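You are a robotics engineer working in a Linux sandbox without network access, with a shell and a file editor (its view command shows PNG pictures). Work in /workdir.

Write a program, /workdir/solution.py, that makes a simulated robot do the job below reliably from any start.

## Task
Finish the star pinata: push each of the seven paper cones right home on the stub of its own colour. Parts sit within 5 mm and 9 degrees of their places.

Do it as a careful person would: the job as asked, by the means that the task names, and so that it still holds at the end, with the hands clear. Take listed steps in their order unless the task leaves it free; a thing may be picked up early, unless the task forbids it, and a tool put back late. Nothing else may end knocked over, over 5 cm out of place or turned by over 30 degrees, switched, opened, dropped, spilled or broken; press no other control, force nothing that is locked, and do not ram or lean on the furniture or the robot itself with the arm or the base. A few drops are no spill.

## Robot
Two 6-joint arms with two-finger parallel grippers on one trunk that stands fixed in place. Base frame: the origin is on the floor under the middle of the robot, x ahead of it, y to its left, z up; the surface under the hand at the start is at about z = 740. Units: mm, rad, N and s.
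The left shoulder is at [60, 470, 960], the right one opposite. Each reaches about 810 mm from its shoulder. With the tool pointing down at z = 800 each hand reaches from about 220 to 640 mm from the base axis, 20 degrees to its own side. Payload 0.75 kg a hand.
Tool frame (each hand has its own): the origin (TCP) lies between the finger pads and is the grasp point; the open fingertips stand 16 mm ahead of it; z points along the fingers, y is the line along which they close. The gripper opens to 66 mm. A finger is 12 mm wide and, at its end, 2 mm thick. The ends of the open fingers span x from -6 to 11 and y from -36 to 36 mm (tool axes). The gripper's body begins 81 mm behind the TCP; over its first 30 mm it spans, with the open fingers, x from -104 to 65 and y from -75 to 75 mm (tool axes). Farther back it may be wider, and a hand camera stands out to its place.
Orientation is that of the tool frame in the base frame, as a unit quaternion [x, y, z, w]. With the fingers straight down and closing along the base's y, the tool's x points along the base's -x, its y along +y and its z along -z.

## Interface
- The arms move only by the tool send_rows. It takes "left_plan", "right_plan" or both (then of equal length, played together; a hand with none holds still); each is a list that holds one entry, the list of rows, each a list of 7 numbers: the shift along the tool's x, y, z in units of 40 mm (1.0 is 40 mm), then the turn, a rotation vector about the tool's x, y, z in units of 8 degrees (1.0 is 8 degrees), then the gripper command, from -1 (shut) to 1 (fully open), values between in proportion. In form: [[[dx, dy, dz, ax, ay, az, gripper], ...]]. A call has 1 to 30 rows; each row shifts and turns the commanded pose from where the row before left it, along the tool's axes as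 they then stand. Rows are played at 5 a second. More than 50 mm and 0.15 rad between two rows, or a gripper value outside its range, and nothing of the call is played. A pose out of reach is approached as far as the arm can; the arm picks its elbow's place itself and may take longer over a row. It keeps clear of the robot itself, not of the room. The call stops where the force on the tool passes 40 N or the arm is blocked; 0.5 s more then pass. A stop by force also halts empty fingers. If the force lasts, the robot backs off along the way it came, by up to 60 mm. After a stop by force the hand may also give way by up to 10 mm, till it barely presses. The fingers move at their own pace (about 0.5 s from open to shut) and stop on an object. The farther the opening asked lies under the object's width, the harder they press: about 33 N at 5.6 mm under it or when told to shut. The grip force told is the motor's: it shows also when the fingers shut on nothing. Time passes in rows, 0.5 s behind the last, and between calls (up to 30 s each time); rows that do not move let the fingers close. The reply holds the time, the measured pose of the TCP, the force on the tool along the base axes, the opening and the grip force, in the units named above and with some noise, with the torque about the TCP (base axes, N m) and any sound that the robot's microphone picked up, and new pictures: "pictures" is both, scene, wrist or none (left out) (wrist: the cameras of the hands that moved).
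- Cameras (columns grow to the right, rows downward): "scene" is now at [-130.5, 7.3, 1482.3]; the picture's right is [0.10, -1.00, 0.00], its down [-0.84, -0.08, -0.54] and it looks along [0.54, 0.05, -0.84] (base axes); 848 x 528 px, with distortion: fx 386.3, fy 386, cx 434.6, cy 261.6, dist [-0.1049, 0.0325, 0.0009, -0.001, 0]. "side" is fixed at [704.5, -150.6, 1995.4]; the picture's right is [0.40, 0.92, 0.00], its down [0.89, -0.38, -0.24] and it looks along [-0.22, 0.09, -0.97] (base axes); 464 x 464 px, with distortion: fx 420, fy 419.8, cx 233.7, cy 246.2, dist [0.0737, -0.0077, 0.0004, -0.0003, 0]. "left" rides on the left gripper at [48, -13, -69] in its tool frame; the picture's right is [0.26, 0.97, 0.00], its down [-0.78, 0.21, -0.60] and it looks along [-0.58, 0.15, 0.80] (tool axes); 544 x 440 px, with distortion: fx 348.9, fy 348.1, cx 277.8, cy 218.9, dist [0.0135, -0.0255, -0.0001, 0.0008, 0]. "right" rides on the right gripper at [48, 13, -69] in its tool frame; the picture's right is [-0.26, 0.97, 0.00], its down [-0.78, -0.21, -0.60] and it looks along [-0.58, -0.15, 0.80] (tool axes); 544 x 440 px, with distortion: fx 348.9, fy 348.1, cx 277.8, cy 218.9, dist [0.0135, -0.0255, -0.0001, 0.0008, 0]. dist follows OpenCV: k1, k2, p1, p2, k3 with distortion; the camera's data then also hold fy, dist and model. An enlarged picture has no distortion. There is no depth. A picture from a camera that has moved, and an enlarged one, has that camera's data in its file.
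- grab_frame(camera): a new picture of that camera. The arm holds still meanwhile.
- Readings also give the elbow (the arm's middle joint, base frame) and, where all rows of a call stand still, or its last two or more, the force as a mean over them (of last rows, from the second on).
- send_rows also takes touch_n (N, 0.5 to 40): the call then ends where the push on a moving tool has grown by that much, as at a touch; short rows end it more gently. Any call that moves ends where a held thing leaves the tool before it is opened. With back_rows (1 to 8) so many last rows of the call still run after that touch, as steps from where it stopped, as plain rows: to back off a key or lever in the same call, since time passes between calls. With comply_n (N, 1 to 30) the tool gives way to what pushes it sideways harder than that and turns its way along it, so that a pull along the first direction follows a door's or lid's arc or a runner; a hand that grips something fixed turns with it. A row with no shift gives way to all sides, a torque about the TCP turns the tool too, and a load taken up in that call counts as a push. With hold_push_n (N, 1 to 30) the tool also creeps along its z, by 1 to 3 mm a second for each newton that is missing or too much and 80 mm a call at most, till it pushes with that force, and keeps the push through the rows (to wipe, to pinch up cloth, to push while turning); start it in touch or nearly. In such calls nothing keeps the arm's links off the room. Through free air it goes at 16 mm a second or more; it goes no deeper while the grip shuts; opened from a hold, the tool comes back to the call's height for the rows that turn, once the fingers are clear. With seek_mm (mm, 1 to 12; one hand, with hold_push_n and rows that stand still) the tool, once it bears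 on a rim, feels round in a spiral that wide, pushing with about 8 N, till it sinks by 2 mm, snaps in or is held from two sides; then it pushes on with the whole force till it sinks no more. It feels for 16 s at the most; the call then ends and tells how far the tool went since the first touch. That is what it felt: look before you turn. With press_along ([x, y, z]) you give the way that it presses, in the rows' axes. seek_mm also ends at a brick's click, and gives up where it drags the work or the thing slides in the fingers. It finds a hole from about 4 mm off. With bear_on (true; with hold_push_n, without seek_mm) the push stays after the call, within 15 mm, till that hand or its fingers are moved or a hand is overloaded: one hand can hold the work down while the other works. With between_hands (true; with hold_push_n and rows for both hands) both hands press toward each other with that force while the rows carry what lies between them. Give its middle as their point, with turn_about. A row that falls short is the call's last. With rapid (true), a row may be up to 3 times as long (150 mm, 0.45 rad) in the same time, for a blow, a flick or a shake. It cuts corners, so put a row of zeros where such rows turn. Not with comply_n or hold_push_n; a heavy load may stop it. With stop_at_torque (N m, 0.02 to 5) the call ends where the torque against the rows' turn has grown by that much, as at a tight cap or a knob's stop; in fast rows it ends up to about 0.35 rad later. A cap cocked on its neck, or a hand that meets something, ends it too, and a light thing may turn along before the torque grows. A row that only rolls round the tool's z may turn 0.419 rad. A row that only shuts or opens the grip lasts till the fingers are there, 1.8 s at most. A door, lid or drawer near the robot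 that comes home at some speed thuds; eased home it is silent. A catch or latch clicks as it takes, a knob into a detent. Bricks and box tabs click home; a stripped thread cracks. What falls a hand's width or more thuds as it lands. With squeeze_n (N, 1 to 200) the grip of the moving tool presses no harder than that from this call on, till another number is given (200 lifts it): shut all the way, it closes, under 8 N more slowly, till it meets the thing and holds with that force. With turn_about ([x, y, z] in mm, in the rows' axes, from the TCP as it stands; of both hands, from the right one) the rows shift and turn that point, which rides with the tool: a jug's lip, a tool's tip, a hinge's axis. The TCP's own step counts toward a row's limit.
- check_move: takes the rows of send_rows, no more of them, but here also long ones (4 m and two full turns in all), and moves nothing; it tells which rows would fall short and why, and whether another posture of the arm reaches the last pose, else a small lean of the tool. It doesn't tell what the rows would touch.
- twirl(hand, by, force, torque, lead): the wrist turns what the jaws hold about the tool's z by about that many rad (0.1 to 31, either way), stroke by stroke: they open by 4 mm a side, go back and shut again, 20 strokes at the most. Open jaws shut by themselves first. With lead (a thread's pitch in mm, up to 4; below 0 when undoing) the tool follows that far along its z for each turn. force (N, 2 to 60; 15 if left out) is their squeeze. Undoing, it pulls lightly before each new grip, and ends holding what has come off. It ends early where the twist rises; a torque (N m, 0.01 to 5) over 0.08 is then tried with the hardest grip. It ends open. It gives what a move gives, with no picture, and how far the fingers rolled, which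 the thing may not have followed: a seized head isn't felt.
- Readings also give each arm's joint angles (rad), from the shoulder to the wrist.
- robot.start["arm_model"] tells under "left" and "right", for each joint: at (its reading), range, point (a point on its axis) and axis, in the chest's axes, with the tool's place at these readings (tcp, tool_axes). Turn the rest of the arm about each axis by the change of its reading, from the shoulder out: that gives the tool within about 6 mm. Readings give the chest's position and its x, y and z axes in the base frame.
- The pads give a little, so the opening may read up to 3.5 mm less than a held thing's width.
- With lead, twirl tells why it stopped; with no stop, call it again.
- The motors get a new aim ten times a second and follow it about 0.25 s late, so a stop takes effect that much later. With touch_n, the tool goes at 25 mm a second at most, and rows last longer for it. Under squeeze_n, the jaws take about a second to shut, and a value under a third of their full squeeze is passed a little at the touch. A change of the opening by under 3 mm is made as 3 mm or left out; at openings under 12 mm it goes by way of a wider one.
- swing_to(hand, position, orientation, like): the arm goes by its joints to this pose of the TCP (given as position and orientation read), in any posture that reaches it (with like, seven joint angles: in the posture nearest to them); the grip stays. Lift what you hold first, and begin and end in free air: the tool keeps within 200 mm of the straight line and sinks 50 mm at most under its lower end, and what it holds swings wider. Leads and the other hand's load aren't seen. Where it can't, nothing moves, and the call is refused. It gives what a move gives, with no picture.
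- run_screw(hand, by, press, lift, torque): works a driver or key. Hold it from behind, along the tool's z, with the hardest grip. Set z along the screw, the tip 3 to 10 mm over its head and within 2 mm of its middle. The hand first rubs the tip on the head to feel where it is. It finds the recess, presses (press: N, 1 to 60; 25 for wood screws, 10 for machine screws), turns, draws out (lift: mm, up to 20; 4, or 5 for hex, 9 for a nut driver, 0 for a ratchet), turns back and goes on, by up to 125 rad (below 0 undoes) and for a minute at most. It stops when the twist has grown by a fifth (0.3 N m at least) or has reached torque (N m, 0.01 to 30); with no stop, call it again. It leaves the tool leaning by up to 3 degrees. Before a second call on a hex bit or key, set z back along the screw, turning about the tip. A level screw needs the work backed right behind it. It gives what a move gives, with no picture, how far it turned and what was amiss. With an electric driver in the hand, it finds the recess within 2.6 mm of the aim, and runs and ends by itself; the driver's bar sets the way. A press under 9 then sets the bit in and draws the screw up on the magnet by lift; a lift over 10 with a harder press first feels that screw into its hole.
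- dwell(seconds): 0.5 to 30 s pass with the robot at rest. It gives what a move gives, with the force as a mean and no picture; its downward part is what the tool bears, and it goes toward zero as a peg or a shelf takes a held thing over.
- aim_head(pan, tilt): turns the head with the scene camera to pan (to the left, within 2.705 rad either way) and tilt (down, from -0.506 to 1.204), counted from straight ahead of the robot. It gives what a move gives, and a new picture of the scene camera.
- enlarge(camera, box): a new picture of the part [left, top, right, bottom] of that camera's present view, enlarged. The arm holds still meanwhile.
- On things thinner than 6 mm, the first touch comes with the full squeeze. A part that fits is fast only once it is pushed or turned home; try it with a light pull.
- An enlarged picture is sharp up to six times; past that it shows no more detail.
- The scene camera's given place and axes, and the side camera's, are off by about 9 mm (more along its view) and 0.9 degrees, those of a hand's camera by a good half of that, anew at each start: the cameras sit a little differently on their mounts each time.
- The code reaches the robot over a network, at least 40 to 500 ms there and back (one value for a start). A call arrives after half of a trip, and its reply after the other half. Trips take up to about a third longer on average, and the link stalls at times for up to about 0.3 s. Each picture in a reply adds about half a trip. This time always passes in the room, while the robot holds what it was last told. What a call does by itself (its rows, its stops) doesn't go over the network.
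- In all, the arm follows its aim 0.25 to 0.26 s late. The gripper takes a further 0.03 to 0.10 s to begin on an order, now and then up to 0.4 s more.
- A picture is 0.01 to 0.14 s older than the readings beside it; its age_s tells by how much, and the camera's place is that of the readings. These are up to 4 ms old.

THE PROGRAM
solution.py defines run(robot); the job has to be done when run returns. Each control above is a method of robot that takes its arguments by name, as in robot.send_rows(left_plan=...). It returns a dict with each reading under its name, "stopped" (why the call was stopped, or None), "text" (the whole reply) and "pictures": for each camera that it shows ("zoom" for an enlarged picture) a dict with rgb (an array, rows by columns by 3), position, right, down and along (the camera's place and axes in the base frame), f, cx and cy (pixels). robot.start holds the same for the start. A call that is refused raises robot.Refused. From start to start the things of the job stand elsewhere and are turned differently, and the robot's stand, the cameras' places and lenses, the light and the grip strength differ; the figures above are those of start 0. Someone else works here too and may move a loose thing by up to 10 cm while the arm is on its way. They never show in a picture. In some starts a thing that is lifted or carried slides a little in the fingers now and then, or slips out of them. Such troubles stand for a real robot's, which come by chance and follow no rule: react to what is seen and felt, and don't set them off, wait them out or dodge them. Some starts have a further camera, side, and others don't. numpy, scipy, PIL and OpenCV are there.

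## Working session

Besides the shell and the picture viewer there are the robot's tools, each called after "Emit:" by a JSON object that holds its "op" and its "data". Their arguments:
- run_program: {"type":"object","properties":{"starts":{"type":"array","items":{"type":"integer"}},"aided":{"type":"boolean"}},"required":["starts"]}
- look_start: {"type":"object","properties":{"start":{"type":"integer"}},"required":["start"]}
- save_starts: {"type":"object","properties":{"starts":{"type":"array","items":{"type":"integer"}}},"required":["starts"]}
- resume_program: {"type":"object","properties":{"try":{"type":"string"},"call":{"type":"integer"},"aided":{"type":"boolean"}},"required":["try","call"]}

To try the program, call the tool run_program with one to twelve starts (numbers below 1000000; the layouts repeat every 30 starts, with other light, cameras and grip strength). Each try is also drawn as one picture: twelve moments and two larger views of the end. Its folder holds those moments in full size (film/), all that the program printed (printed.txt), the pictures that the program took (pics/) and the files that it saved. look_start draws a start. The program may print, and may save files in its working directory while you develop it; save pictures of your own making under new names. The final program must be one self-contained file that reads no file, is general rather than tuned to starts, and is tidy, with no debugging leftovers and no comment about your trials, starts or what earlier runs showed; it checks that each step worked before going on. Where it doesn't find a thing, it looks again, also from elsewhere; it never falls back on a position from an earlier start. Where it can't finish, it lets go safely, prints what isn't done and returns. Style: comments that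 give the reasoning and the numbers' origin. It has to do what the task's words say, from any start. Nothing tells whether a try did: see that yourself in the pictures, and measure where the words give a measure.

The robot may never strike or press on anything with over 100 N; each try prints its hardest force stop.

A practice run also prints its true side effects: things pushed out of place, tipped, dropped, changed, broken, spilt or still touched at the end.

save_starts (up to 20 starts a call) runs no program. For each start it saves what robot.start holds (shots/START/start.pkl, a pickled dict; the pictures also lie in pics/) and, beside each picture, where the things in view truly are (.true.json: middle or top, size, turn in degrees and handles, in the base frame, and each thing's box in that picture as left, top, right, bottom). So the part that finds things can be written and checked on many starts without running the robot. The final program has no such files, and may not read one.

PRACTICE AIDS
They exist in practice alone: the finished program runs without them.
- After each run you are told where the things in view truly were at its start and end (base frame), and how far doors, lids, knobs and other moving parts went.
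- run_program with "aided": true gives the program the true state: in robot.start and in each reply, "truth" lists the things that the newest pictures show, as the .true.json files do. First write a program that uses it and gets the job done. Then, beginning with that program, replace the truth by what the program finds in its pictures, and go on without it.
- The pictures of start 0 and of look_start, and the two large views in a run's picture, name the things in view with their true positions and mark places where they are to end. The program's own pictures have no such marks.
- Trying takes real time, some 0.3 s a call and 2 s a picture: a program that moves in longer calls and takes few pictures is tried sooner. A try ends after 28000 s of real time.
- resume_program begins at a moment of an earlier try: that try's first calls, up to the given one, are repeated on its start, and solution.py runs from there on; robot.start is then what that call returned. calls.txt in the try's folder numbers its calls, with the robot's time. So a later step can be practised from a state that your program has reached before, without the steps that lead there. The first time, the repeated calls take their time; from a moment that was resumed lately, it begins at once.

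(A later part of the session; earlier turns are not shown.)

```bash
cd /workdir && sed -n 1,260p src/p4_plan.py | cat -n
```

```text
     1	# ------------------------------------------------------------------------------------------------
     2	# Room to move. Arms and things are strings of beads: rows of x, y, z and radius.
     3	# ------------------------------------------------------------------------------------------------
     4	# One finger (y counts from its pad), then the gripper's rail, its two cameras and its motor.
     5	FINGER_BEADS = np.array([[3.5, 1, 10, 7], [3.5, 4, -5, 9], [3.5, 6, -22, 13], [-6.5, 9, -42, 12],
     6	                         [13.5, 9, -42, 12], [-12.5, 11, -64, 13], [19.5, 11, -64, 13]])
     7	GRIPPER_BEADS = np.array([[0, y, -100, 31] for y in (-54, -18, 18, 54)] + [
     8	    [-79, 0, -107, 28], [-45, 0, -120, 20], [53, -10, -77, 17], [53, 10, -77, 17],
     9	    [0, 0, -140, 35], [0, 0, -175, 34], [0, 0, -200, 36]])
    10	CONE_BEADS = np.array([[0, 0, s, r] for s, r in
    11	                       ((11, 24), (32, 21), (55, 16), (75, 11), (93, 8), (112, 12))])
    12	CORE_BEAD = np.array([[0, 0, 0, 70]])
    13	STUB_BEAD = np.array([[0, 0, 86, 19]])
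    14	FOOT_BEADS = np.array([[*about(2, k * 45 * DEG)[:2, 0] * 48, -108, 20] for k in range(8)])
    15	BASE_BEADS = np.array([[60, y, 880, 70] for y in (-470, 470)])
    16	LEVERS = np.array([450, 450, 400, 150, 200, 120])       # the length that each joint swings
    17	# The gap at a cone's mouth that the head lets pass. A side cone that is home sinks by 4 degrees
    18	# about the lower edge of its mouth, which leaves 1.7 mm; the head's measure is good to 2 mm.
    19	HOME = 4.2
    20	# The platform that the arms are mounted on, with the 12 mm that the robot keeps off it by itself.
    21	DECK_EDGE, DECK_TOP = 190.0, 845.0
    22	
    23	
    24	def held_beads(arm):
    25	    return None if arm.held is None else placed(arm.held, CONE_BEADS)
    26	
    27	
    28	def arm_beads(arm, joints, opening, load=None):
    29	    """`load` are the beads of a held thing, in the tool's frame."""
    30	    elbow, wrist, hand = arm.frames(joints)
    31	    finger = FINGER_BEADS + [0, opening / 2, 0, 0]
    32	    beads = [finger, finger * [1, -1, 1, 1], GRIPPER_BEADS] + ([] if load is None else [load])
    33	    shoulder = arm.shoulder[:3, 3]
    34	    limbs = np.stack([shoulder + (elbow - shoulder) * k for k in (0.6, 0.8)]
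    35	                     + [elbow + (wrist - elbow) * k / 6 for k in range(6)], -2)
    36	    limbs = np.concatenate([limbs, np.full(limbs.shape[:-1] + (1,), 42.0)], -1)
    37	    return np.concatenate([placed(hand, np.vstack(beads)), limbs], -2)
    38	
    39	
    40	class Room:
    41	    """What has to be kept clear of."""
    42	
    43	    def __init__(self, beads, leaflet):
    44	        self.beads = np.vstack([BASE_BEADS] + beads)
    45	        self.leaflet = leaflet
    46	
    47	    def clearance(self, beads):
    48	        """The least gap between each string of beads and all but the table (mm)."""
    49	        points, radii = beads[..., :3], beads[..., 3]
    50	        x, y, z = np.moveaxis(points, -1, 0)
    51	        others = cdist(points.reshape(-1, 3), self.beads[:, :3]) - self.beads[:, 3]
    52	        gaps = [others.min(1).reshape(radii.shape), np.maximum(x - DECK_EDGE, z - DECK_TOP),
    53	                np.maximum(740 - np.abs(y), z - 1000)]      # other furniture stands at the sides
    54	        if self.leaflet is not None:
    55	            box, half = self.leaflet
    56	            outside = np.maximum(np.abs((points - box[:3, 3]) @ box[:3, :3]) - half, 0)
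    57	            gaps.append(np.linalg.norm(outside, axis=-1))
    58	        return (np.min(gaps, 0) - radii).min(-1)
    59	
    60	
    61	def over_table(beads):
    62	    return (beads[..., 2] - beads[..., 3]).min(-1) - TABLE
    63	
    64	
    65	class Layout:
    66	    """Where the things are believed to be."""
    67	
    68	    def __init__(self, ball=None, loose=(), seated=(), leaflet=None):
    69	        self.ball = ball
    70	        self.loose = dict(loose)         # cones on the table
    71	        self.seated = dict(seated)       # cones on the ball, each in its stub's frame
    72	        self.leaflet = leaflet
    73	
    74	    def copy(self, ball=None):
    75	        return Layout(self.ball if ball is None else ball, self.loose, self.seated, self.leaflet)
    76	
    77	    def cone(self, colour):
    78	        if colour in self.seated:
    79	            return self.ball @ stub_frame(colour) @ self.seated[colour]
    80	        return self.loose[colour]
    81	
    82	    def pending(self):
    83	        """The cones that are still to be put on or to be pushed home."""
    84	        return [colour for colour in ORDER if colour in self.loose
    85	                or colour in self.seated and self.seated[colour][2, 3] > SEAT + HOME]
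    86	
    87	    def star_solids(self):
    88	        return ball_solids(self.ball) + cone_solids(*(self.cone(colour) for colour in self.seated))
    89	
    90	    def star_beads(self, spare=None):
    91	        """The ball with its cones, in its own frame; without the stub that a hand works at."""
    92	        beads = [FOOT_BEADS] + ([CORE_BEAD] if spare is None else [])
    93	        for colour in ORDER:
    94	            if colour != spare:
    95	                beads.append(placed(stub_frame(colour), STUB_BEAD) if colour not in self.seated else
    96	                             placed(stub_frame(colour) @ self.seated[colour], CONE_BEADS))
    97	        return np.vstack(beads)
    98	
    99	    def room(self, cone=None, stub=None, star=True, more=()):
   100	        """All things but the loose cone or the stub that a hand works at."""
   101	        beads = [placed(c, CONE_BEADS) for colour, c in self.loose.items() if colour != cone]
   102	        if star and self.ball is not None:
   103	            beads.append(placed(self.ball, self.star_beads(stub)))
   104	        return Room(beads + list(more), self.leaflet)
   105	
   106	
   107	def reach_left(joints):
   108	    """How far a posture is from the joints' limits and from a straight elbow, in mm's worth."""
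   109	    # The shoulder's limit bounds the reach over the table, so it is used almost to the end.
   110	    spare = np.minimum(joints - LOWEST, HIGHEST - joints) * [100, 160, 100, 100, 100, 100] - [5, 0, 5, 5, 5, 5]
   111	    return np.min([spare.min(-1),
   112	                   60 * (joints[..., 2] - CRANK - 0.25), 100 * (2.05 - np.abs(joints[..., 4]))], 0)
   113	
   114	
   115	def rate(arm, hands, room, opening=OPEN, load=None):
   116	    """Marks ways of moving, each a series of nearby poses, in both postures of the wrist.
   117	
   118	    A pose's mark is its clearance or the reach left, whichever is less. Fine work is also kept
   119	    away from a straight wrist, where small moves spin the forearm. Gives joints and marks.
   120	    """
   121	    joints = arm.postures(hands)
   122	    marks = np.minimum(reach_left(joints), 100 * (np.abs(joints[..., 4]) - 0.1))
   123	    marks[..., 1:][np.abs(np.diff(joints, axis=-2)).max(-1) > 0.7] = -99
   124	    worth = np.minimum.accumulate(marks, -1) > 0
   125	    marks[worth] = np.minimum(marks[worth], room.clearance(arm_beads(arm, joints[worth], opening, load)))
   126	    return joints, marks
   127	
   128	
   129	def route(arm, goal, room):
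   130	    """Corners of a short and roomy way for the joints, from where they are to a goal."""
   131	    start, dice = arm.goal, arm.dice
   132	    best = (np.inf, None)
   133	    for attempt in range(400):
   134	        # Corners lie near the straight way, with the shoulder raised; later ones stray farther.
   135	        corners = start + np.sort(dice.uniform(-0.3, 1.3, 2)).clip(0, 1)[:, None] * (goal - start)
   136	        if attempt:
   137	            spread = np.array([0.2, 0.1, 0.25, 0.4, 0.4, 0.4]) * min(attempt / 60, 2)
   138	            corners += dice.normal(size=(2, 6)) * spread
   139	            corners[:, 1] -= dice.uniform(0, 0.6)
   140	            if reach_left(corners).min() < 0 or np.abs(corners[:, 4]).min() < 0.25:
   141	                continue
   142	        corners = past_straight_wrist([start, *corners, goal] if attempt else [start, goal])
   143	        path = np.vstack([np.linspace(a, b, int(np.linalg.norm((b - a) * LEVERS) / 15) + 2)
   144	                          for a, b in zip(corners, corners[1:])])
   145	        gone = np.r_[0, np.cumsum(np.linalg.norm(np.diff(path, axis=0) * LEVERS, axis=1))]
   146	        beads = arm_beads(arm, path, arm.read("finger_gap"), held_beads(arm))
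   147	        gaps = np.minimum(room.clearance(beads), over_table(beads))
   148	        # On its way an arm trails by up to 20 mm. Only near the ends may there be less room.
   149	        wanted = np.minimum(np.minimum(gaps[0] + gone / 5, gaps[-1] + (gone[-1] - gone) / 5) - 3, 35)
   150	        if not attempt and (gaps > wanted).all():
   151	            return corners[1:]
   152	        cost = gone[-1] + (np.maximum(40 - gaps, 0) ** 2).sum() / 2
   153	        if (gaps > np.minimum(wanted, 15) - 3).all() and cost < best[0]:
   154	            best = (cost, corners[1:])
   155	        if attempt >= 50 and best[1]:
   156	            break
   157	    if best[1] is None:
   158	        raise Unplannable(f"there is no free way for the {arm.name} arm")
   159	    return best[1]
   160	
   161	
   162	# ------------------------------------------------------------------------------------------------
   163	# Plans. A hand on a round thing is `frame @ grip`: the frame is the thing's, spun about its axis,
   164	# and the hand leans in from the frame's -x side.
   165	# ------------------------------------------------------------------------------------------------
   166	def grip_at(place, slant, depth, roll=0):
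   167	    """The fingers' middle plane (x = 3.5 in the tool's frame) through a place on the axis."""
   168	    lean = pose(about(1, np.pi - slant * DEG) @ about(2, roll * DEG))
   169	    return along(place) @ lean @ pose(place=[-3.5, 0, -depth])
   170	
   171	
   172	# On a cone's collar. At 47 degrees the tassel just clears the gripper's body and the hand's camera
   173	# the table, and that camera looks past the cone's mouth at the stub. Over a lying cone the body
   174	# needs 10 degrees more; the other grips serve only to lay it down in a better place.
   175	CONE_GRIP = grip_at(16, 47, 4)
   176	FAR_GRIP = grip_at(50, 62, 4)               # reaches 30 mm farther, to fetch a cone nearer
   177	LYING_GRIPS = ([grip_at(16, slant, 4) for slant in (57, 80, 100, 120, 138)]
   178	               + [grip_at(16, slant, 4, 180) for slant in (60, 80, 100, 120)]
   179	               # Leaning sideways reaches 70 mm farther; the lower finger then just clears the table.
   180	               + [pose(about(2, lean * DEG)) @ grip_at(16, slant, 10, roll)
   181	                  for slant, lean, roll in product((100, 75, 125), (-20, 20), (0, 180))])
   182	# On a stub, with the fingertips just over the rosette.
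   183	BALL_GRIPS = [grip_at(91, lean, 0) for lean in (10, 25, 40, 55, 70)]
   184	APPROACH = np.array([-55.0, 0.0, 30.0])     # from here the hand's camera sees the place of the grip
   185	REACH = 840.0                               # from a shoulder to a cone on the table, at the most
   186	LIFT = 150.0                                # a lifted cone clears the standing ones
   187	OVERLAP = STUB_TIP - SEAT
   188	STAND_OFF = OVERLAP + 27                    # from the seat: the stub's tip just comes into view
   189	SLIDE_STEPS = 12                            # a ball's path has so many for the slide, then for the turn
   190	GOOD, LEAST = 14.0, 3.0                     # marks that are wanted, and that will do at need
   191	
   192	Plan = namedtuple("Plan", "mark arm frame grip joints")
   193	
   194	
   195	def spun(frame, degrees):
   196	    return frame @ pose(about(2, np.asarray(degrees) * DEG))
   197	
   198	
   199	def drawn_back(frame, share):
   200	    return frame @ pose(place=share * APPROACH)
   201	
   202	
   203	def best_plan(arm, frames, grip, joints, marks):
   204	    """Of ways that have room enough, the one with the least twisted wrist."""
   205	    worst = marks.min(-1)
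   206	    liking = (np.minimum(worst, 24) + np.minimum(reach_left(joints).min(-1), 50) / 10
   207	              - np.abs(joints[..., 0, 3]) - np.abs(joints[..., 0, 5]) / 2
   208	              + arm.whim * arm.dice.uniform(size=worst.shape))
   209	    wrist, way = np.unravel_index(np.argmax(np.where(worst > LEAST, liking + 99, worst)), worst.shape)
   210	    return Plan(worst[wrist, way], arm, frames[way], grip, joints[wrist, way, 0])
   211	
   212	
   213	def grips_for(cone):
   214	    """The ways to hold a loose cone; with the first one it can be put on."""
   215	    return [CONE_GRIP, FAR_GRIP] if upright(cone) else LYING_GRIPS
   216	
   217	
   218	def plan_take(arm, layout, colour, grip):
   219	    """How to take a cone from the table and lift it; the same way serves to put it down."""
   220	    cone = layout.loose[colour]
   221	    if upright(cone):
   222	        frames = spun(cone, np.arange(0, 360, 10))
   223	    else:
   224	        frames = with_y_toward(cone, np.cross(UP, cone[:3, 2]))[None]
   225	    ways = ([drawn_back(frames, share) for share in (1, 0.5)]
   226	            + [shifted(frames, share * LIFT * UP) for share in (0, 0.33, 0.67, 1)])
   227	    return best_plan(arm, frames, grip, *rate(arm, np.stack(ways, 1) @ grip, layout.room(cone=colour),
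   228	                                              load=placed(inv(grip), CONE_BEADS)))
   229	
   230	
   231	def plan_takes(arms, layout, colour):
   232	    """The ways to take a cone with either arm and any grip, as far as they will do."""
   233	    cone = layout.loose[colour]
   234	    plans = (plan_take(arm, layout, colour, grip) for grip in grips_for(cone)
   235	             for arm in arms if distance(cone, arm.shoulder) < REACH)
   236	    return (plan for plan in plans if plan.mark >= LEAST)
   237	
   238	
   239	def ease_of_taking(arms, layout, colour):
   240	    best = 0
   241	    for plan in plan_takes(arms, layout, colour):
   242	        best = max(best, plan.mark)
   243	        if best >= GOOD + 3:
   244	            return GOOD + 3
   245	    return best
   246	
   247	
   248	def plan_leave(arm, layout, colour, grip, standing, spots):
   249	    """Where to put down a held cone so that it is easy to take again, or None."""
   250	    layout, shoulder = layout.copy(), arm.shoulder[:2, 3]
   251	    others = [cone[:2, 3] for other, cone in layout.loose.items() if other != colour]
   252	    # 450 mm from the shoulder is the middle of the arm's range; the star's points reach out 190 mm.
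   253	    cost = (np.abs(np.linalg.norm(spots - shoulder, axis=1) - 450) / 3
   254	            + np.maximum(330 - np.linalg.norm(spots - layout.ball[:2, 3], axis=1), 0)
   255	            + np.maximum(150 - cdist(spots, np.reshape(others, (-1, 2))), 0).sum(1))
   256	    plans = []
   257	    for spot in spots[np.argsort(cost)[:120:3]]:
   258	        toward = np.arctan2(*(shoulder - spot)[::-1])
   259	        for heading in [None] if standing else toward + np.array([0, -35, 35, -70, 70]) * DEG:
   260	            layout.loose[colour] = cone = resting_cone(spot, heading)
```

```bash
cd /workdir && cat -n src/p4_plan.py | sed -n 261,500p
```

```text
   261	            if cdist((cone @ along(90))[None, :2, 3], spots).min() < 20:       # its tip, too, is over the table
   262	                plan = plan_take(arm, layout, colour, grip)
   263	                again = plan_take(arm, layout, colour, grips_for(cone)[0])
   264	                plans.append(plan._replace(mark=min(plan.mark, again.mark)))
   265	                if plans[-1].mark >= GOOD + 5:
   266	                    return plans[-1]
   267	    return max((plan for plan in plans if plan.mark >= LEAST), key=lambda plan: plan.mark, default=None)
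   268	
   269	
   270	def plan_shift(arms, layout, spots, shifted_before):
   271	    """A cone that lies awkwardly or in such a one's way, how to take it, and where it may go."""
   272	    def ease(colour, without):
   273	        rest = {other: cone for other, cone in layout.loose.items() if other != without}
   274	        return ease_of_taking(arms, Layout(loose=rest, leaflet=layout.leaflet), colour)
   275	
   276	    awkward = [colour for colour, cone in layout.loose.items() if all(
   277	        plan_take(arm, layout, colour, grips_for(cone)[0]).mark < LEAST for arm in arms)]
   278	    in_the_way = [colour for colour in layout.loose if any(
   279	        other != colour and ease(other, colour) > ease(other, None) + 3 for other in awkward)]
   280	    for colour in awkward + in_the_way:
   281	        if shifted_before.count(colour) >= (3 if colour in awkward else 1):
   282	            continue
   283	        cone = layout.loose[colour]
   284	        elsewhere = spots[np.linalg.norm(spots - cone[:2, 3], axis=1) > 70]
   285	        for take in sorted(plan_takes(arms, layout, colour), key=lambda plan: -min(plan.mark, GOOD)):
   286	            if plan_leave(take.arm, layout, colour, take.grip, upright(cone), elsewhere):
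   287	                return colour, take, elsewhere
   288	    return None, None, None
   289	
   290	
   291	def plan_put(arm, layout, colour, grip=CONE_GRIP):
   292	    """How to push a cone on its stub and leave it there. The frame is that of the seat."""
   293	    spins = np.arange(0, 360, 10) if colour == TOP else np.arange(-70, 71, 10)
   294	    frames = spun(layout.ball @ stub_frame(colour) @ along(SEAT), spins)
   295	    ways = ([frames @ along(share * STAND_OFF) for share in (1, 0.5, 0)]
   296	            + [drawn_back(frames, share) for share in (0.5, 1)])
   297	    return best_plan(arm, frames, grip, *rate(arm, np.stack(ways, 1) @ grip, layout.room(colour, colour)))
   298	
   299	
   300	def plan_vantage(arm, layout, plan):
   301	    """Where, counted from the seat, to hold a cone so that the camera sees the whole stub past it.
   302	
   303	    The camera is mounted a little to one side, and has the wider view on the other.
   304	    """
   305	    room = layout.room()
   306	    for back, aside in ((45, 60), (45, -60), (30, 40), (30, -40), (0, 40), (0, -40), (30, 0)):
   307	        offset = np.array([-back, aside * arm.side, 50.0])
   308	        way = plan.frame @ pose(place=np.linspace(offset, STAND_OFF * UP, 4)) @ plan.grip
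   309	        joints, marks = rate(arm, way[None], room, arm.read("finger_gap"), held_beads(arm))
   310	        if marks[np.argmin(np.abs(joints[:, 0, -1] - plan.joints).sum(1))].min() > min(plan.mark - 2, 8):
   311	            return offset
   312	    return STAND_OFF * UP
   313	
   314	
   315	def plan_cone(arms, layout, colour):
   316	    """The best way to take a cone that also lets it be put on, or None."""
   317	    plans = []
   318	    for arm in arms:
   319	        if colour in layout.seated:
   320	            plans.append(plan_put(arm, layout, colour))
   321	        elif distance(layout.loose[colour], arm.shoulder) < REACH:
   322	            put = plan_put(arm, layout, colour, grips_for(layout.loose[colour])[0])
   323	            if put.mark >= LEAST:
   324	                take = plan_take(arm, layout, colour, put.grip)
   325	                plans.append(take._replace(mark=min(take.mark, put.mark)))
   326	    return max((plan for plan in plans if plan.mark >= LEAST), key=lambda plan: plan.mark, default=None)
   327	
   328	
   329	def next_cone(arms, layout):
   330	    """The first cone in the leaflet's order that has room enough, else the one that has most."""
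   331	    pending = layout.pending()
   332	    best = (None, None)
   333	    for colour in pending:
   334	        if colour == TOP and len(pending) > 1:
   335	            continue
   336	        plan = plan_cone(arms, layout, colour)
   337	        if plan and plan.mark >= GOOD:
   338	            return colour, plan
   339	        if plan and (best[1] is None or plan.mark > best[1].mark):
   340	            best = (colour, plan)
   341	    return best
   342	
   343	
   344	def plan_look(arm, point, room, near):
   345	    """Joints, close to the given ones, from which the hand's camera sees a point from a safe way off."""
   346	    # The fingers hide the lower half of the picture, and a held cone all but its top quarter.
   347	    angle, spans = (20, (240, 290, 340)) if arm.held is None else (11, (290, 340))
   348	    sight = about(1, -angle * DEG) @ UP
   349	    hands = np.array([
   350	        pose(about(2, heading * DEG) @ about(1, (180 - lean) * DEG), point)
   351	        @ pose(place=-arm.mount[:3, 3] - span * sight)
   352	        for heading, lean, span in product(range(0, 360, 15), (0, 15, 30, 45), spans)])
   353	    joints, marks = rate(arm, hands[:, None], room, load=held_beads(arm))
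   354	    joints, marks = joints.reshape(-1, 6), marks.ravel()
   355	    # In passing, a wrist that is nearly straight does no harm, so only clearance has to be ample.
   356	    gaps = room.clearance(arm_beads(arm, joints, OPEN, held_beads(arm)))
   357	    liking = np.minimum(gaps, 55) + np.minimum(marks, 15) - np.linalg.norm((joints - near) * LEVERS, axis=1) / 12
   358	    liking += 3 * arm.whim * arm.dice.uniform(size=liking.shape)
   359	    if marks.max() < LEAST:
   360	        raise Unplannable(f"the {arm.name} arm cannot look at {point.round()}")
   361	    return joints[np.argmax(np.where(marks >= LEAST, liking, -np.inf))]
   362	
   363	
   364	def turn_to(start, end):
   365	    return wrap(yaw_of(end) - yaw_of(start))
   366	
   367	
   368	def ball_there(ball, target):
   369	    return distance(ball, target) < 12 and abs(turn_to(ball, target)) < 5 * DEG
   370	
   371	
   372	def plan_stroke(arms, layout, spots, target):
   373	    """A move that brings the ball nearer to a target, as a plan and the ball's poses; or None."""
   374	    ball, stubs = layout.ball, [TOP]
   375	    # The top stub is in reach up to 750 mm from a shoulder, a side stub 85 mm farther.
   376	    if min(distance(ball, arm.shoulder) for arm in arms) > 740:
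   377	        way = unit((target - ball)[:3, 3] + 1e-6)
   378	        leads = {colour: (ball @ stub_frame(colour))[:3, 2] @ way for colour in RING if colour not in layout.seated}
   379	        stubs += [colour for colour in sorted(leads, key=leads.get, reverse=True) if leads[colour] > 0.2]
   380	    return next(filter(None, (stroke_by(stub, arms, layout, spots, target) for stub in stubs)), None)
   381	
   382	
   383	def stroke_by(stub, arms, layout, spots, target):
   384	    """The best move of the ball with a hand on this stub, or None.
   385	
   386	    The ball is too heavy to be lifted, so it is slid and then turned. By its top stub it slides
   387	    upright only along the line on which the fingers close; any other way it pivots between them
   388	    and tips. By a side stub it can only be drawn the way that stub points.
   389	    """
   390	    ball, around, on_top = layout.ball, layout.room(star=False), stub == TOP
   391	    frames = spun(ball @ stub_frame(stub), np.arange(0, 360, 10) if on_top else np.arange(-60, 61, 15))
   392	    way = (target - ball)[:2, 3] * (distance(ball, target) > 12)
   393	    headings = np.arctan2(*frames[:, 1::-1, 1 if on_top else 2].T)
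   394	    headings += np.clip(wrap(2 * (np.arctan2(*way[::-1]) - headings)) / 2, -10 * DEG, 10 * DEG)
   395	    lines = about(2, headings)[:, None, :2, 0]
   396	    slid, turned = np.clip(np.linspace(0, 2, 2 * SLIDE_STEPS + 1) - [[0], [1]], 0, 1)
   397	    places = ball[:2, 3] + lines * (lines @ way)[..., None] * slid[:, None]
   398	    yaws = yaw_of(ball) + on_top * turned * turn_to(ball, target)
   399	    paths = ball_pose(places[..., 0], places[..., 1], yaws)
   400	    gaps = around.clearance(placed(paths, layout.star_beads()))
   401	    on_table = cdist(places.reshape(-1, 2), np.vstack([spots, ball[:2, 3]])).min(1) < 25
   402	    free = (gaps > min(GOOD, gaps[0, 0] - 1)) & on_table.reshape(gaps.shape)
   403	    left = np.linalg.norm(places - target[:2, 3], axis=-1) + 30 * np.abs(yaws - yaws[-1])
   404	
   405	    carried = paths @ (inv(ball) @ frames)[:, None]
   406	    ways = np.concatenate([drawn_back(frames, 1)[:, None], drawn_back(frames, 0.5)[:, None], carried], 1)
   407	    best = (left[0, 0] - 2, None)
   408	    for arm, grip in product(arms, BALL_GRIPS):
   409	        joints, marks = rate(arm, ways @ grip, around)
   410	        # Wherever the stroke ends, the hand has to be able to draw back.
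   411	        leaving = rate(arm, drawn_back(carried, 1) @ grip, around)[1]
   412	        marks[..., 2:] = np.minimum(marks[..., 2:], leaving) * free
   413	        # The hand turns with the star, so it has to be clear of it only until it holds it.
   414	        marks[..., :3] = np.minimum(marks[..., :3], rate(arm, ways[:, :3] @ grip, layout.room(stub=stub))[1] + 5)
   415	        marks = np.minimum.accumulate(marks, -1)[..., 2:]
   416	        costs = np.where(marks > 8, left + np.maximum(30 - marks, 0) / 20, np.inf)
   417	        wrist, spin, end = np.unravel_index(np.argmin(costs), costs.shape)
   418	        if costs[wrist, spin, end] < best[0]:
   419	            plan = Plan(marks[wrist, spin, end], arm, frames[spin], grip, joints[wrist, spin, 0])
   420	            best = (costs[wrist, spin, end], (plan, paths[spin, :end + 1]))
   421	    return best[1]
   422	
   423	
   424	def arrives(arms, layout, spots, target):
   425	    """Whether five strokes bring the ball to a target."""
   426	    for _ in range(5):
   427	        stroke = plan_stroke(arms, layout, spots, target)
   428	        if stroke is None:
   429	            break
   430	        layout = layout.copy(stroke[1][-1])
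   431	        if ball_there(layout.ball, target):
   432	            break
   433	    return ball_there(layout.ball, target)
   434	
   435	
   436	def worth(arms, layout, thorough):
   437	    """What the cones are worth that can be put on, one after another, with the ball left as it is.
   438	
   439	    A thorough count also gives a little for cones that can at least be taken up.
   440	    """
   441	    layout, total = layout.copy(), 0.0
   442	    while True:
   443	        colour, plan = next_cone(arms, layout)
   444	        if plan is None:
   445	            break
   446	        total += 10 + 2 * min(plan.mark, GOOD + 3) + min(plan.mark, 24) / 2
   447	        layout.loose.pop(colour, None)
   448	        layout.seated[colour] = along(SEAT)
   449	    if thorough:
   450	        total += sum(ease_of_taking(arms, layout, colour) for colour in layout.loose)
   451	    return total
   452	
   453	
   454	def plan_ball(arms, layout, spots, thorough):
   455	    """A pose for the ball that is worth the move, or None.
   456	
   457	    Cones sit loosely on their stubs, so the ball is best handled early and seldom.
   458	    """
   459	    here, spots = layout.ball[:2, 3], spots[np.abs(spots[:, 1]) < 350]
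   460	    feet = np.array([cone[:2, 3] for cone in layout.loose.values()]).reshape(-1, 2)
   461	    around = layout.room(star=False)
   462	    # Both arms reach best 370 mm ahead of the middle; the star's points reach out 190 mm.
   463	    cost = np.linalg.norm(spots - [370, 0], axis=1) + np.maximum(190 - cdist(spots, feet), 0).sum(1)
   464	    count, spacing = (18, 65) if thorough else (6, 45)
   465	    places, tried = [here], [here]
   466	    for spot in spots[np.argsort(cost)]:
   467	        if len(places) < count and len(tried) < 3 * count and cdist([spot], tried).min() > spacing:
   468	            target = ball_pose(*spot, yaw_of(layout.ball))
   469	            if around.clearance(placed(target, layout.star_beads())) > GOOD + 4:
   470	                tried.append(spot)
   471	                if arrives(arms, layout, spots, target):
   472	                    places.append(spot)
   473	    staying = worth(arms, layout, thorough)
   474	    options = []
   475	    for place, yaw in product(places, np.arange(0, 360, 15) * DEG):
   476	        target = ball_pose(*place, yaw)
   477	        effort = abs(turn_to(layout.ball, target)) + 3 * (place is not here)
   478	        if staying and not thorough:
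   479	            effort += 5 + 2 * len(layout.seated)
   480	        options.append((worth(arms, layout.copy(target), thorough) - effort - staying, target))
   481	    for gain, target in sorted(options, key=lambda option: -option[0])[:20]:
   482	        if gain > 0 and not ball_there(layout.ball, target) and arrives(arms, layout, spots, target):
   483	            return target
   484	    return None
   485	
   486	
   487	def table_spots(feet):
   488	    """A grid of places that are surely on the table: among these feet, behind or beside them.
   489	
   490	    The table is wider than the robot's shoulders and stands square to it within 5 degrees.
   491	    """
   492	    beside = [np.c_[feet[:, 0] + 0.09 * np.abs(feet[:, 1] - y), np.full(len(feet), y)]
   493	              for y in (-425, 425)]
   494	    feet = np.vstack([feet, *beside])
   495	    borders = ConvexHull(np.vstack([feet, feet + [120, 0]])).equations
   496	    grid = np.mgrid[290:800:20.0, -560:561:20.0].reshape(2, -1).T
   497	    # The ball's foot is 30 mm wider all round than a cone.
   498	    return grid[((grid - [30, 0]) @ borders[:, :2].T + borders[:, 2]).max(1) < 0]
   499	
   500	
```

```bash
cd /workdir && cat -n src/p5_job.py | sed -n 1,310p
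```

```text
     1	# ------------------------------------------------------------------------------------------------
     2	# The job
     3	# ------------------------------------------------------------------------------------------------
     4	CONE_SQUEEZE = 12.0      # a cone cracks at about 20 N
     5	BALL_SQUEEZE = 200.0     # all that the gripper has
     6	BALL_EASE = 13.0         # aimed this much higher, the hand takes half of the ball's 13 N
     7	STAYS_ON = 12.0          # with less of a gap than this, a cone stays on its stub by itself
     8	STEPS = 60               # seven cones and a few moves of the ball, with ample room for mishaps
     9	# Pan and tilt. The first shows the whole table; the others serve if the ball is not found.
    10	HEAD_AIMS = [(-0.05, 0.78), (0.3, 0.7), (-0.4, 0.7), (-0.05, 1.0)]
    11	
    12	Carried = namedtuple("Carried", "colour standing grip")
    13	
    14	
    15	def name_of(colour):
    16	    return f"{colour} cone" if colour else "ball"
    17	
    18	
    19	class Job:
    20	    def __init__(self, robot):
    21	        self.link = Link(robot)
    22	        self.arms = [Arm(self.link, name) for name in ("left", "right")]
    23	        self.prepared = False
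    24	        self.layout = Layout()
    25	        self.head_aims = cycle(HEAD_AIMS)
    26	        self.level = pose()          # what sets the head camera's given pose right
    27	        self.levelled = False
    28	        self.feet = []               # places where things have been seen to stand
    29	        self.spots = None            # places known to be on the table
    30	        self.carried = None          # the colour in a hand, whether it is held to stand, and the grip
    31	        self.confirmed = set()       # cones that the head doubted and a hand then found home
    32	        self.shifted = []            # cones that have been put in another place on the table
    33	        self.target = None           # where the ball is being brought
    34	        self.strokes = 0             # made toward that target
    35	        self.ball_placed = False     # the ball has been placed for the next cone
    36	        self.tries = 0               # made to put on the carried cone
    37	        self.in_vain = []            # cones that a hand has looked for, once for each miss
    38	
    39	    # -- Moving through free air ---------------------------------------------------------------
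    40	
    41	    def go(self, arm, joints):
    42	        others = [arm_beads(other, other.joints, OPEN, held_beads(other)) for other in self.arms if other is not arm]
    43	        arm.follow(route(arm, joints, self.layout.room(more=others)))
    44	
    45	    def withdraw(self, arm):
    46	        """Lets go of all but a cone that is being carried, and gets out from among the things."""
    47	        if arm.held is None and arm.opening < OPEN:
    48	            arm.grip(OPEN)
    49	        if arm.way_out is not None:
    50	            way_out, arm.way_out = arm.way_out, None
    51	            arm.line([way_out])
    52	
    53	    def park(self):
    54	        """Both hands go high up at the sides, where they hide nothing from the head."""
    55	        for arm in self.arms:
    56	            self.withdraw(arm)
    57	            if np.abs(arm.goal - arm.rest).max() > 0.05:
    58	                self.go(arm, arm.rest)
    59	            if arm.held is not None and arm.read("finger_gap") < 8:
    60	                print(f"The {self.carried.colour} cone has slipped out.")
    61	                arm.held = self.carried = None
    62	                arm.grip(OPEN)
    63	            if not arm.aligned and arm.held is None:
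    64	                arm.align()
    65	
    66	    # -- Looking with the head -----------------------------------------------------------------
    67	
    68	    def turn_head(self):
    69	        pan, tilt = next(self.head_aims)
    70	        self.link.call("aim_head", pan=pan, tilt=tilt)
    71	        self.level, self.levelled = pose(), False
    72	
    73	    def zoom(self, wide, point, half):
    74	        """An enlarged view of so many mm above and below a point."""
    75	        half = np.minimum(half * wide.scale(point) * np.array([1.6, 1.0]), wide.size / 2 - 1)
    76	        middle = np.clip(wide.project(point), half, wide.size - 1 - half)
    77	        box = np.round(np.r_[middle - half, middle + half]).astype(int).tolist()
    78	        picture = self.link.call("enlarge", camera="scene", box=box)["pictures"]["zoom"]
    79	        return View(picture, self.level @ given_camera(picture))
    80	
    81	    def wide_view(self):
    82	        picture = self.link.picture("scene")
    83	        return View(picture, self.level @ given_camera(picture))
    84	
    85	    def survey_ball(self):
    86	        """The ball's pose, a wide view of the table and a close view of the ball."""
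    87	        wide = self.wide_view()
    88	        guess = search_ball(wide)
    89	        close = self.zoom(wide, guess[:3, 3] + 20 * UP, 165)
    90	        doubt = [15, 15, 0.5, 0.2, 0.2, 8] if self.levelled else [15, 15, 9, 0.7, 0.7, 8]
    91	        ball, share, shape = guess, 0, ball_shape(self.layout.seated, False)
    92	        for search in (14, 4):
    93	            ball, share = fit_outline(close, shape, guess, doubt, search, start=ball)
    94	        log("ball", share)
    95	        if share < 0.25:
    96	            self.turn_head()
    97	            raise Trouble("the head does not find the ball")
    98	        if not self.levelled:
    99	            # The ball stands upright at a known height: that tells the camera's tilt and height.
   100	            tilt = turn(np.cross(ball[:3, 2], UP))
   101	            self.level, self.levelled = pose(tilt, wide.eye - tilt @ wide.eye), True
   102	            self.level[2, 3] += BALL_Z - (self.level @ ball)[2, 3]
   103	            ball = self.level @ ball
   104	            wide, close = wide.within(inv(self.level)), close.within(inv(self.level))
   105	        return ball_pose(*ball[:2, 3], yaw_of(ball)), wide, close
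   106	
   107	    def survey_cone(self, wide, colour, layout):
   108	        """A loose cone's pose, or None."""
   109	        solids = layout.star_solids()
   110	        last, tried = self.layout.loose.get(colour), []
   111	        for _, guess in search_cone(wide, colour, wide.cover(solids, 4)):
   112	            middle = (guess @ along(55))[:3, 3]
   113	            if all(np.linalg.norm(wide.project(middle) - pixel) > 25 for pixel in tried):
   114	                tried.append(wide.project(middle))
   115	                close = self.zoom(wide, middle, 100)
   116	                cone = find_cone(close, colour, close.cover(solids, 3), last)
   117	                if cone is not None:
   118	                    return cone
   119	        # A cone that cannot be made out behind the ball is taken to be where it was last seen.
   120	        if last is not None:
   121	            axis = wide.project(carry(last, np.outer(np.arange(0, 100, 5), UP)))
   122	            if wide.lookup(wide.cover(solids, 10), axis).mean() > 0.3:
   123	                return last
   124	        return None
   125	
   126	    def survey_seated(self, close, new, colours):
   127	        """Enters the cones that are on the ball. Gives those whose pose could be measured."""
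   128	        old, measured = self.layout, []
   129	        # Only what is on top can stand in front of a cone on the ball.
   130	        top = (cone_solids(new.ball @ along(SEAT)) if TOP in old.seated
   131	               else [round_solid(new.ball, STUB_PROFILE)])
   132	        for colour in colours:
   133	            hidden = close.cover([] if colour == TOP else top)
   134	            may_be, cone = find_seated(close, new.ball, colour, hidden, colour in old.seated)
   135	            if cone is not None:
   136	                overruled = colour in self.confirmed and cone[2, 3] < SEAT + 2 * HOME
   137	                new.seated[colour] = along(SEAT) if overruled else cone
   138	                measured.append(colour)
   139	            elif may_be and colour in old.seated:
   140	                new.seated[colour] = old.seated[colour]
   141	        return measured
   142	
   143	    def survey(self):
   144	        """Finds anew where everything is; this also checks what the last step has done."""
   145	        self.park()
   146	        old = self.layout
   147	        ball, wide, close = self.survey_ball()
   148	        leaflet = old.leaflet or search_leaflet(wide, wide.cover(ball_solids(ball), 4))
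   149	        new = Layout(ball, leaflet=leaflet)
   150	        colours = [colour for colour in ORDER if not self.carried or colour != self.carried.colour]
   151	        measured = [] if old.ball is None else self.survey_seated(
   152	            close, new, [colour for colour in colours if colour not in old.loose])
   153	        for colour in colours:
   154	            cone = None if colour in measured else self.survey_cone(wide, colour, new)
   155	            if cone is not None:
   156	                new.loose[colour] = cone
   157	                new.seated.pop(colour, None)
   158	        for arm in self.arms:
   159	            arm.review(old.ball is None
   160	                       or distance(old.ball, ball) + 100 * abs(turn_to(old.ball, ball)) < 7)
   161	        self.layout = new
   162	        self.feet += [cone[:2, 3] for cone in new.loose.values()]
   163	        self.feet += [ball[:2, 3] + [-40, y] for y in (-40, 40)]
   164	        self.spots = table_spots(np.array(self.feet))
   165	
   166	    # -- Looking with a hand -------------------------------------------------------------------
   167	
   168	    @staticmethod
   169	    def hidden_from(arm, view):
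   170	        solids = finger_solids(arm.hand, arm.read("finger_gap"))
   171	        if arm.held is not None:
   172	            solids += cone_solids(arm.hand @ arm.held)
   173	        return view.cover(solids, 1)
   174	
   175	    def see_ball(self, arm, view, guess, doubt, start=None):
   176	        """The ball as the hand's camera shows it, or None. `doubt` is in mm."""
   177	        ball, share = guess if start is None else start, 0
   178	        shape, hidden = ball_shape(self.layout.seated, True), self.hidden_from(arm, view)
   179	        for search in (1.5 * doubt, 3):
   180	            ball, share = fit_outline(view, shape, guess, [doubt] * 3 + [0.35 * doubt] * 3, search, hidden, ball)
   181	        log("see_ball", arm, view, guess, ball, share, hidden)
   182	        return ball if share > 0.35 else None
   183	
   184	    def see_cone(self, arm, view, colour, guess, doubt):
   185	        """A loose or seated cone as the hand's camera shows it, or None."""
   186	        screen = placed(inv(guess) @ self.layout.ball, star_screen(self.layout.seated, colour))
   187	        cone, share = fit_outline(view, cone_shape(colour, colour in self.layout.seated, screen), guess,
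   188	                                  [doubt] * 3 + [0.3 * doubt] * 3, 1.5 * doubt, self.hidden_from(arm, view))
   189	        log("see_cone", arm, view, guess, cone, share, colour)
   190	        return with_y_toward(cone, guess[:3, 1]) if share > 0.4 else None
   191	
   192	    def see_held(self, arm, on_stub=False, must=True):
   193	        """Measures how the cone sits in the fingers. Gives the view.
   194	
   195	        Unless it is forced, it only slides and pivots in the plane between them. The first few looks
   196	        tell just where that plane lies for this camera; then one clear side of a cone is enough.
   197	        """
   198	        view = arm.look()
   199	        if arm.read("finger_gap") < 8:
   200	            raise Trouble(f"the {arm.name} hand is empty")
   201	        usual, shape = self.carried.grip is CONE_GRIP, cone_shape(self.carried.colour, on_stub)
   202	
   203	        def fit(guess, across):
   204	            own, doubt = view.within(arm.hand @ guess), [5, across, 5, across, 10, 1]
   205	            cone, share = max((fit_outline(own, shape, pose(), doubt, search, sheen=True)
   206	                               for search in (4, 8, 16)), key=lambda option: option[1])
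   207	            return with_y_toward(guess @ cone, [0, 1, 0]), share
   208	
   209	        cone, share = None, 0
   210	        if usual and len(arm.planes) >= 5:
   211	            guess = arm.held.copy()
   212	            guess[1, 2:] = np.median(arm.planes[:9], 0)
   213	            cone, share = fit(with_y_toward(pose(unit(guess[:3, :3].T).T, guess[:3, 3]), [0, 1, 0]), 0.2)
   214	        if share < 0.8:
   215	            forced = fit(arm.held, 1.5)
   216	            cone, share = forced if forced[1] > share + 0.15 else (cone, share)
   217	        log("see_held", arm, view, arm.held if cone is None else cone, share, self.carried.colour)
   218	        if share >= 0.3:
   219	            arm.held = cone
   220	        elif must:
   221	            self.carried = self.carried._replace(grip=None)
   222	            raise Trouble("the cone cannot be made out in the fingers")
   223	        if usual and share > 0.85 and not on_stub:
   224	            arm.planes.append(arm.held[1, 2:])
   225	        return view
   226	
   227	    @staticmethod
   228	    def facing(arm, place, roll, pitch):
   229	        """Joints with the arm turned toward a place."""
   230	        waist = np.arctan2(*(place - arm.shoulder[:2, 3])[::-1])
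   231	        return np.array([waist, 0, 1.5, roll, pitch, -roll / 2])
   232	
   233	    def look_at(self, arm, point, near):
   234	        self.go(arm, plan_look(arm, point, self.layout.room(), near))
   235	        return arm.look() if arm.held is None else self.see_held(arm)
   236	
   237	    def look_ahead(self, arm, colour, known, near):
   238	        """Looks at a cone, or at the ball, from a safe way off: is it still there?
   239	
   240	        Gives the thing's pose as the arm sees it.
   241	        """
   242	        view = self.look_at(arm, (known @ along(30))[:3, 3], near)
   243	        if colour:
   244	            seen = self.see_cone(arm, view, colour, known, 9)
   245	        else:
   246	            seen = self.see_ball(arm, view, known, 9)
   247	            seen = None if seen is None else arm.learn(seen, known)
   248	        if seen is None or distance(seen, known) > 25:
   249	            if colour:
   250	                del self.layout.loose[colour]
   251	                self.in_vain.append(colour)
   252	            raise Trouble(f"the {name_of(colour)} is not where it was")
   253	        return seen
   254	
   255	    def calibrate(self, arm):
   256	        """Three views of the ball, with the wrist turned differently, tell an arm's errors."""
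   257	        ball = self.layout.ball
   258	        for roll, pitch in ((0, 1.0), (0.9, 0.7), (-0.9, 0.7)):
   259	            view = self.look_at(arm, ball[:3, 3], self.facing(arm, ball[:2, 3], roll, pitch))
   260	            start = None if arm.sightings else search_ball(view)
   261	            seen = self.see_ball(arm, view, ball, 20, start)
   262	            if seen is not None:
   263	                arm.learn(seen, ball)
   264	        if len(arm.sightings) < 2:
   265	            raise Trouble(f"the {arm.name} hand does not find the ball")
   266	
   267	    def search(self, colours):
   268	        """The hands look over the table for cones, from place to place. Tells whether one was found."""
   269	        colours = [colour for colour in colours if self.in_vain.count(colour) < 3]
   270	        if not colours:
   271	            return False
   272	        # First where the ball hides the table from the head; each round from another side.
   273	        ball, roll = self.layout.ball[:2, 3], (0, 0.9, -0.9)[self.in_vain.count(colours[0])]
   274	        behind = ball + unit(ball - [-120, 0]) * [[200], [100]]
   275	        places = [behind[0], behind[1] + [0, 80], behind[1] - [0, 80]]
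   276	        for place in places + [(x, y) for y in (200, 450, -450, -200) for x in (300, 550)]:
   277	            arm, other = self.arms[::1 if place[1] > 0 else -1]
   278	            self.go(other, other.rest)
   279	            try:
   280	                view = self.look_at(arm, np.r_[place, TABLE], self.facing(arm, place, roll, 1.1))
   281	            except Unplannable:
   282	                continue
   283	            hidden = self.hidden_from(arm, view) | view.cover(self.layout.star_solids(), 4)
   284	            for colour in colours:
   285	                cone = find_cone(view, colour, hidden)
   286	                if cone is not None:
   287	                    self.layout.loose[colour] = cone
   288	                    return True
   289	        self.in_vain += colours
   290	        return False
   291	
   292	    # -- Handling ------------------------------------------------------------------------------
   293	
   294	    def reach(self, plan, colour):
   295	        """Brings the open fingers round a cone or, with no colour, a stub.
   296	
   297	        Gives the plan's frame as the hand has seen it.
   298	        """
   299	        arm = plan.arm
   300	        known = plan.frame if colour else self.layout.ball
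   301	        spin = pose() if colour else inv(known) @ plan.frame
   302	        if colour in self.layout.seated:
   303	            ball = self.look_ahead(arm, None, self.layout.ball, plan.joints)
   304	            seen = with_y_toward(self.layout.copy(ball).cone(colour), plan.frame[:3, 1])
   305	        else:
   306	            seen = self.look_ahead(arm, colour, known, plan.joints)
   307	        self.go(arm, nearest(arm.postures(drawn_back(seen @ spin, 1) @ plan.grip), plan.joints))
   308	        for share, doubt in ((1, 7), (0.45, 3)):
   309	            arm.settle(drawn_back(seen @ spin, share) @ plan.grip, 3)
   310	            view = arm.look()
```

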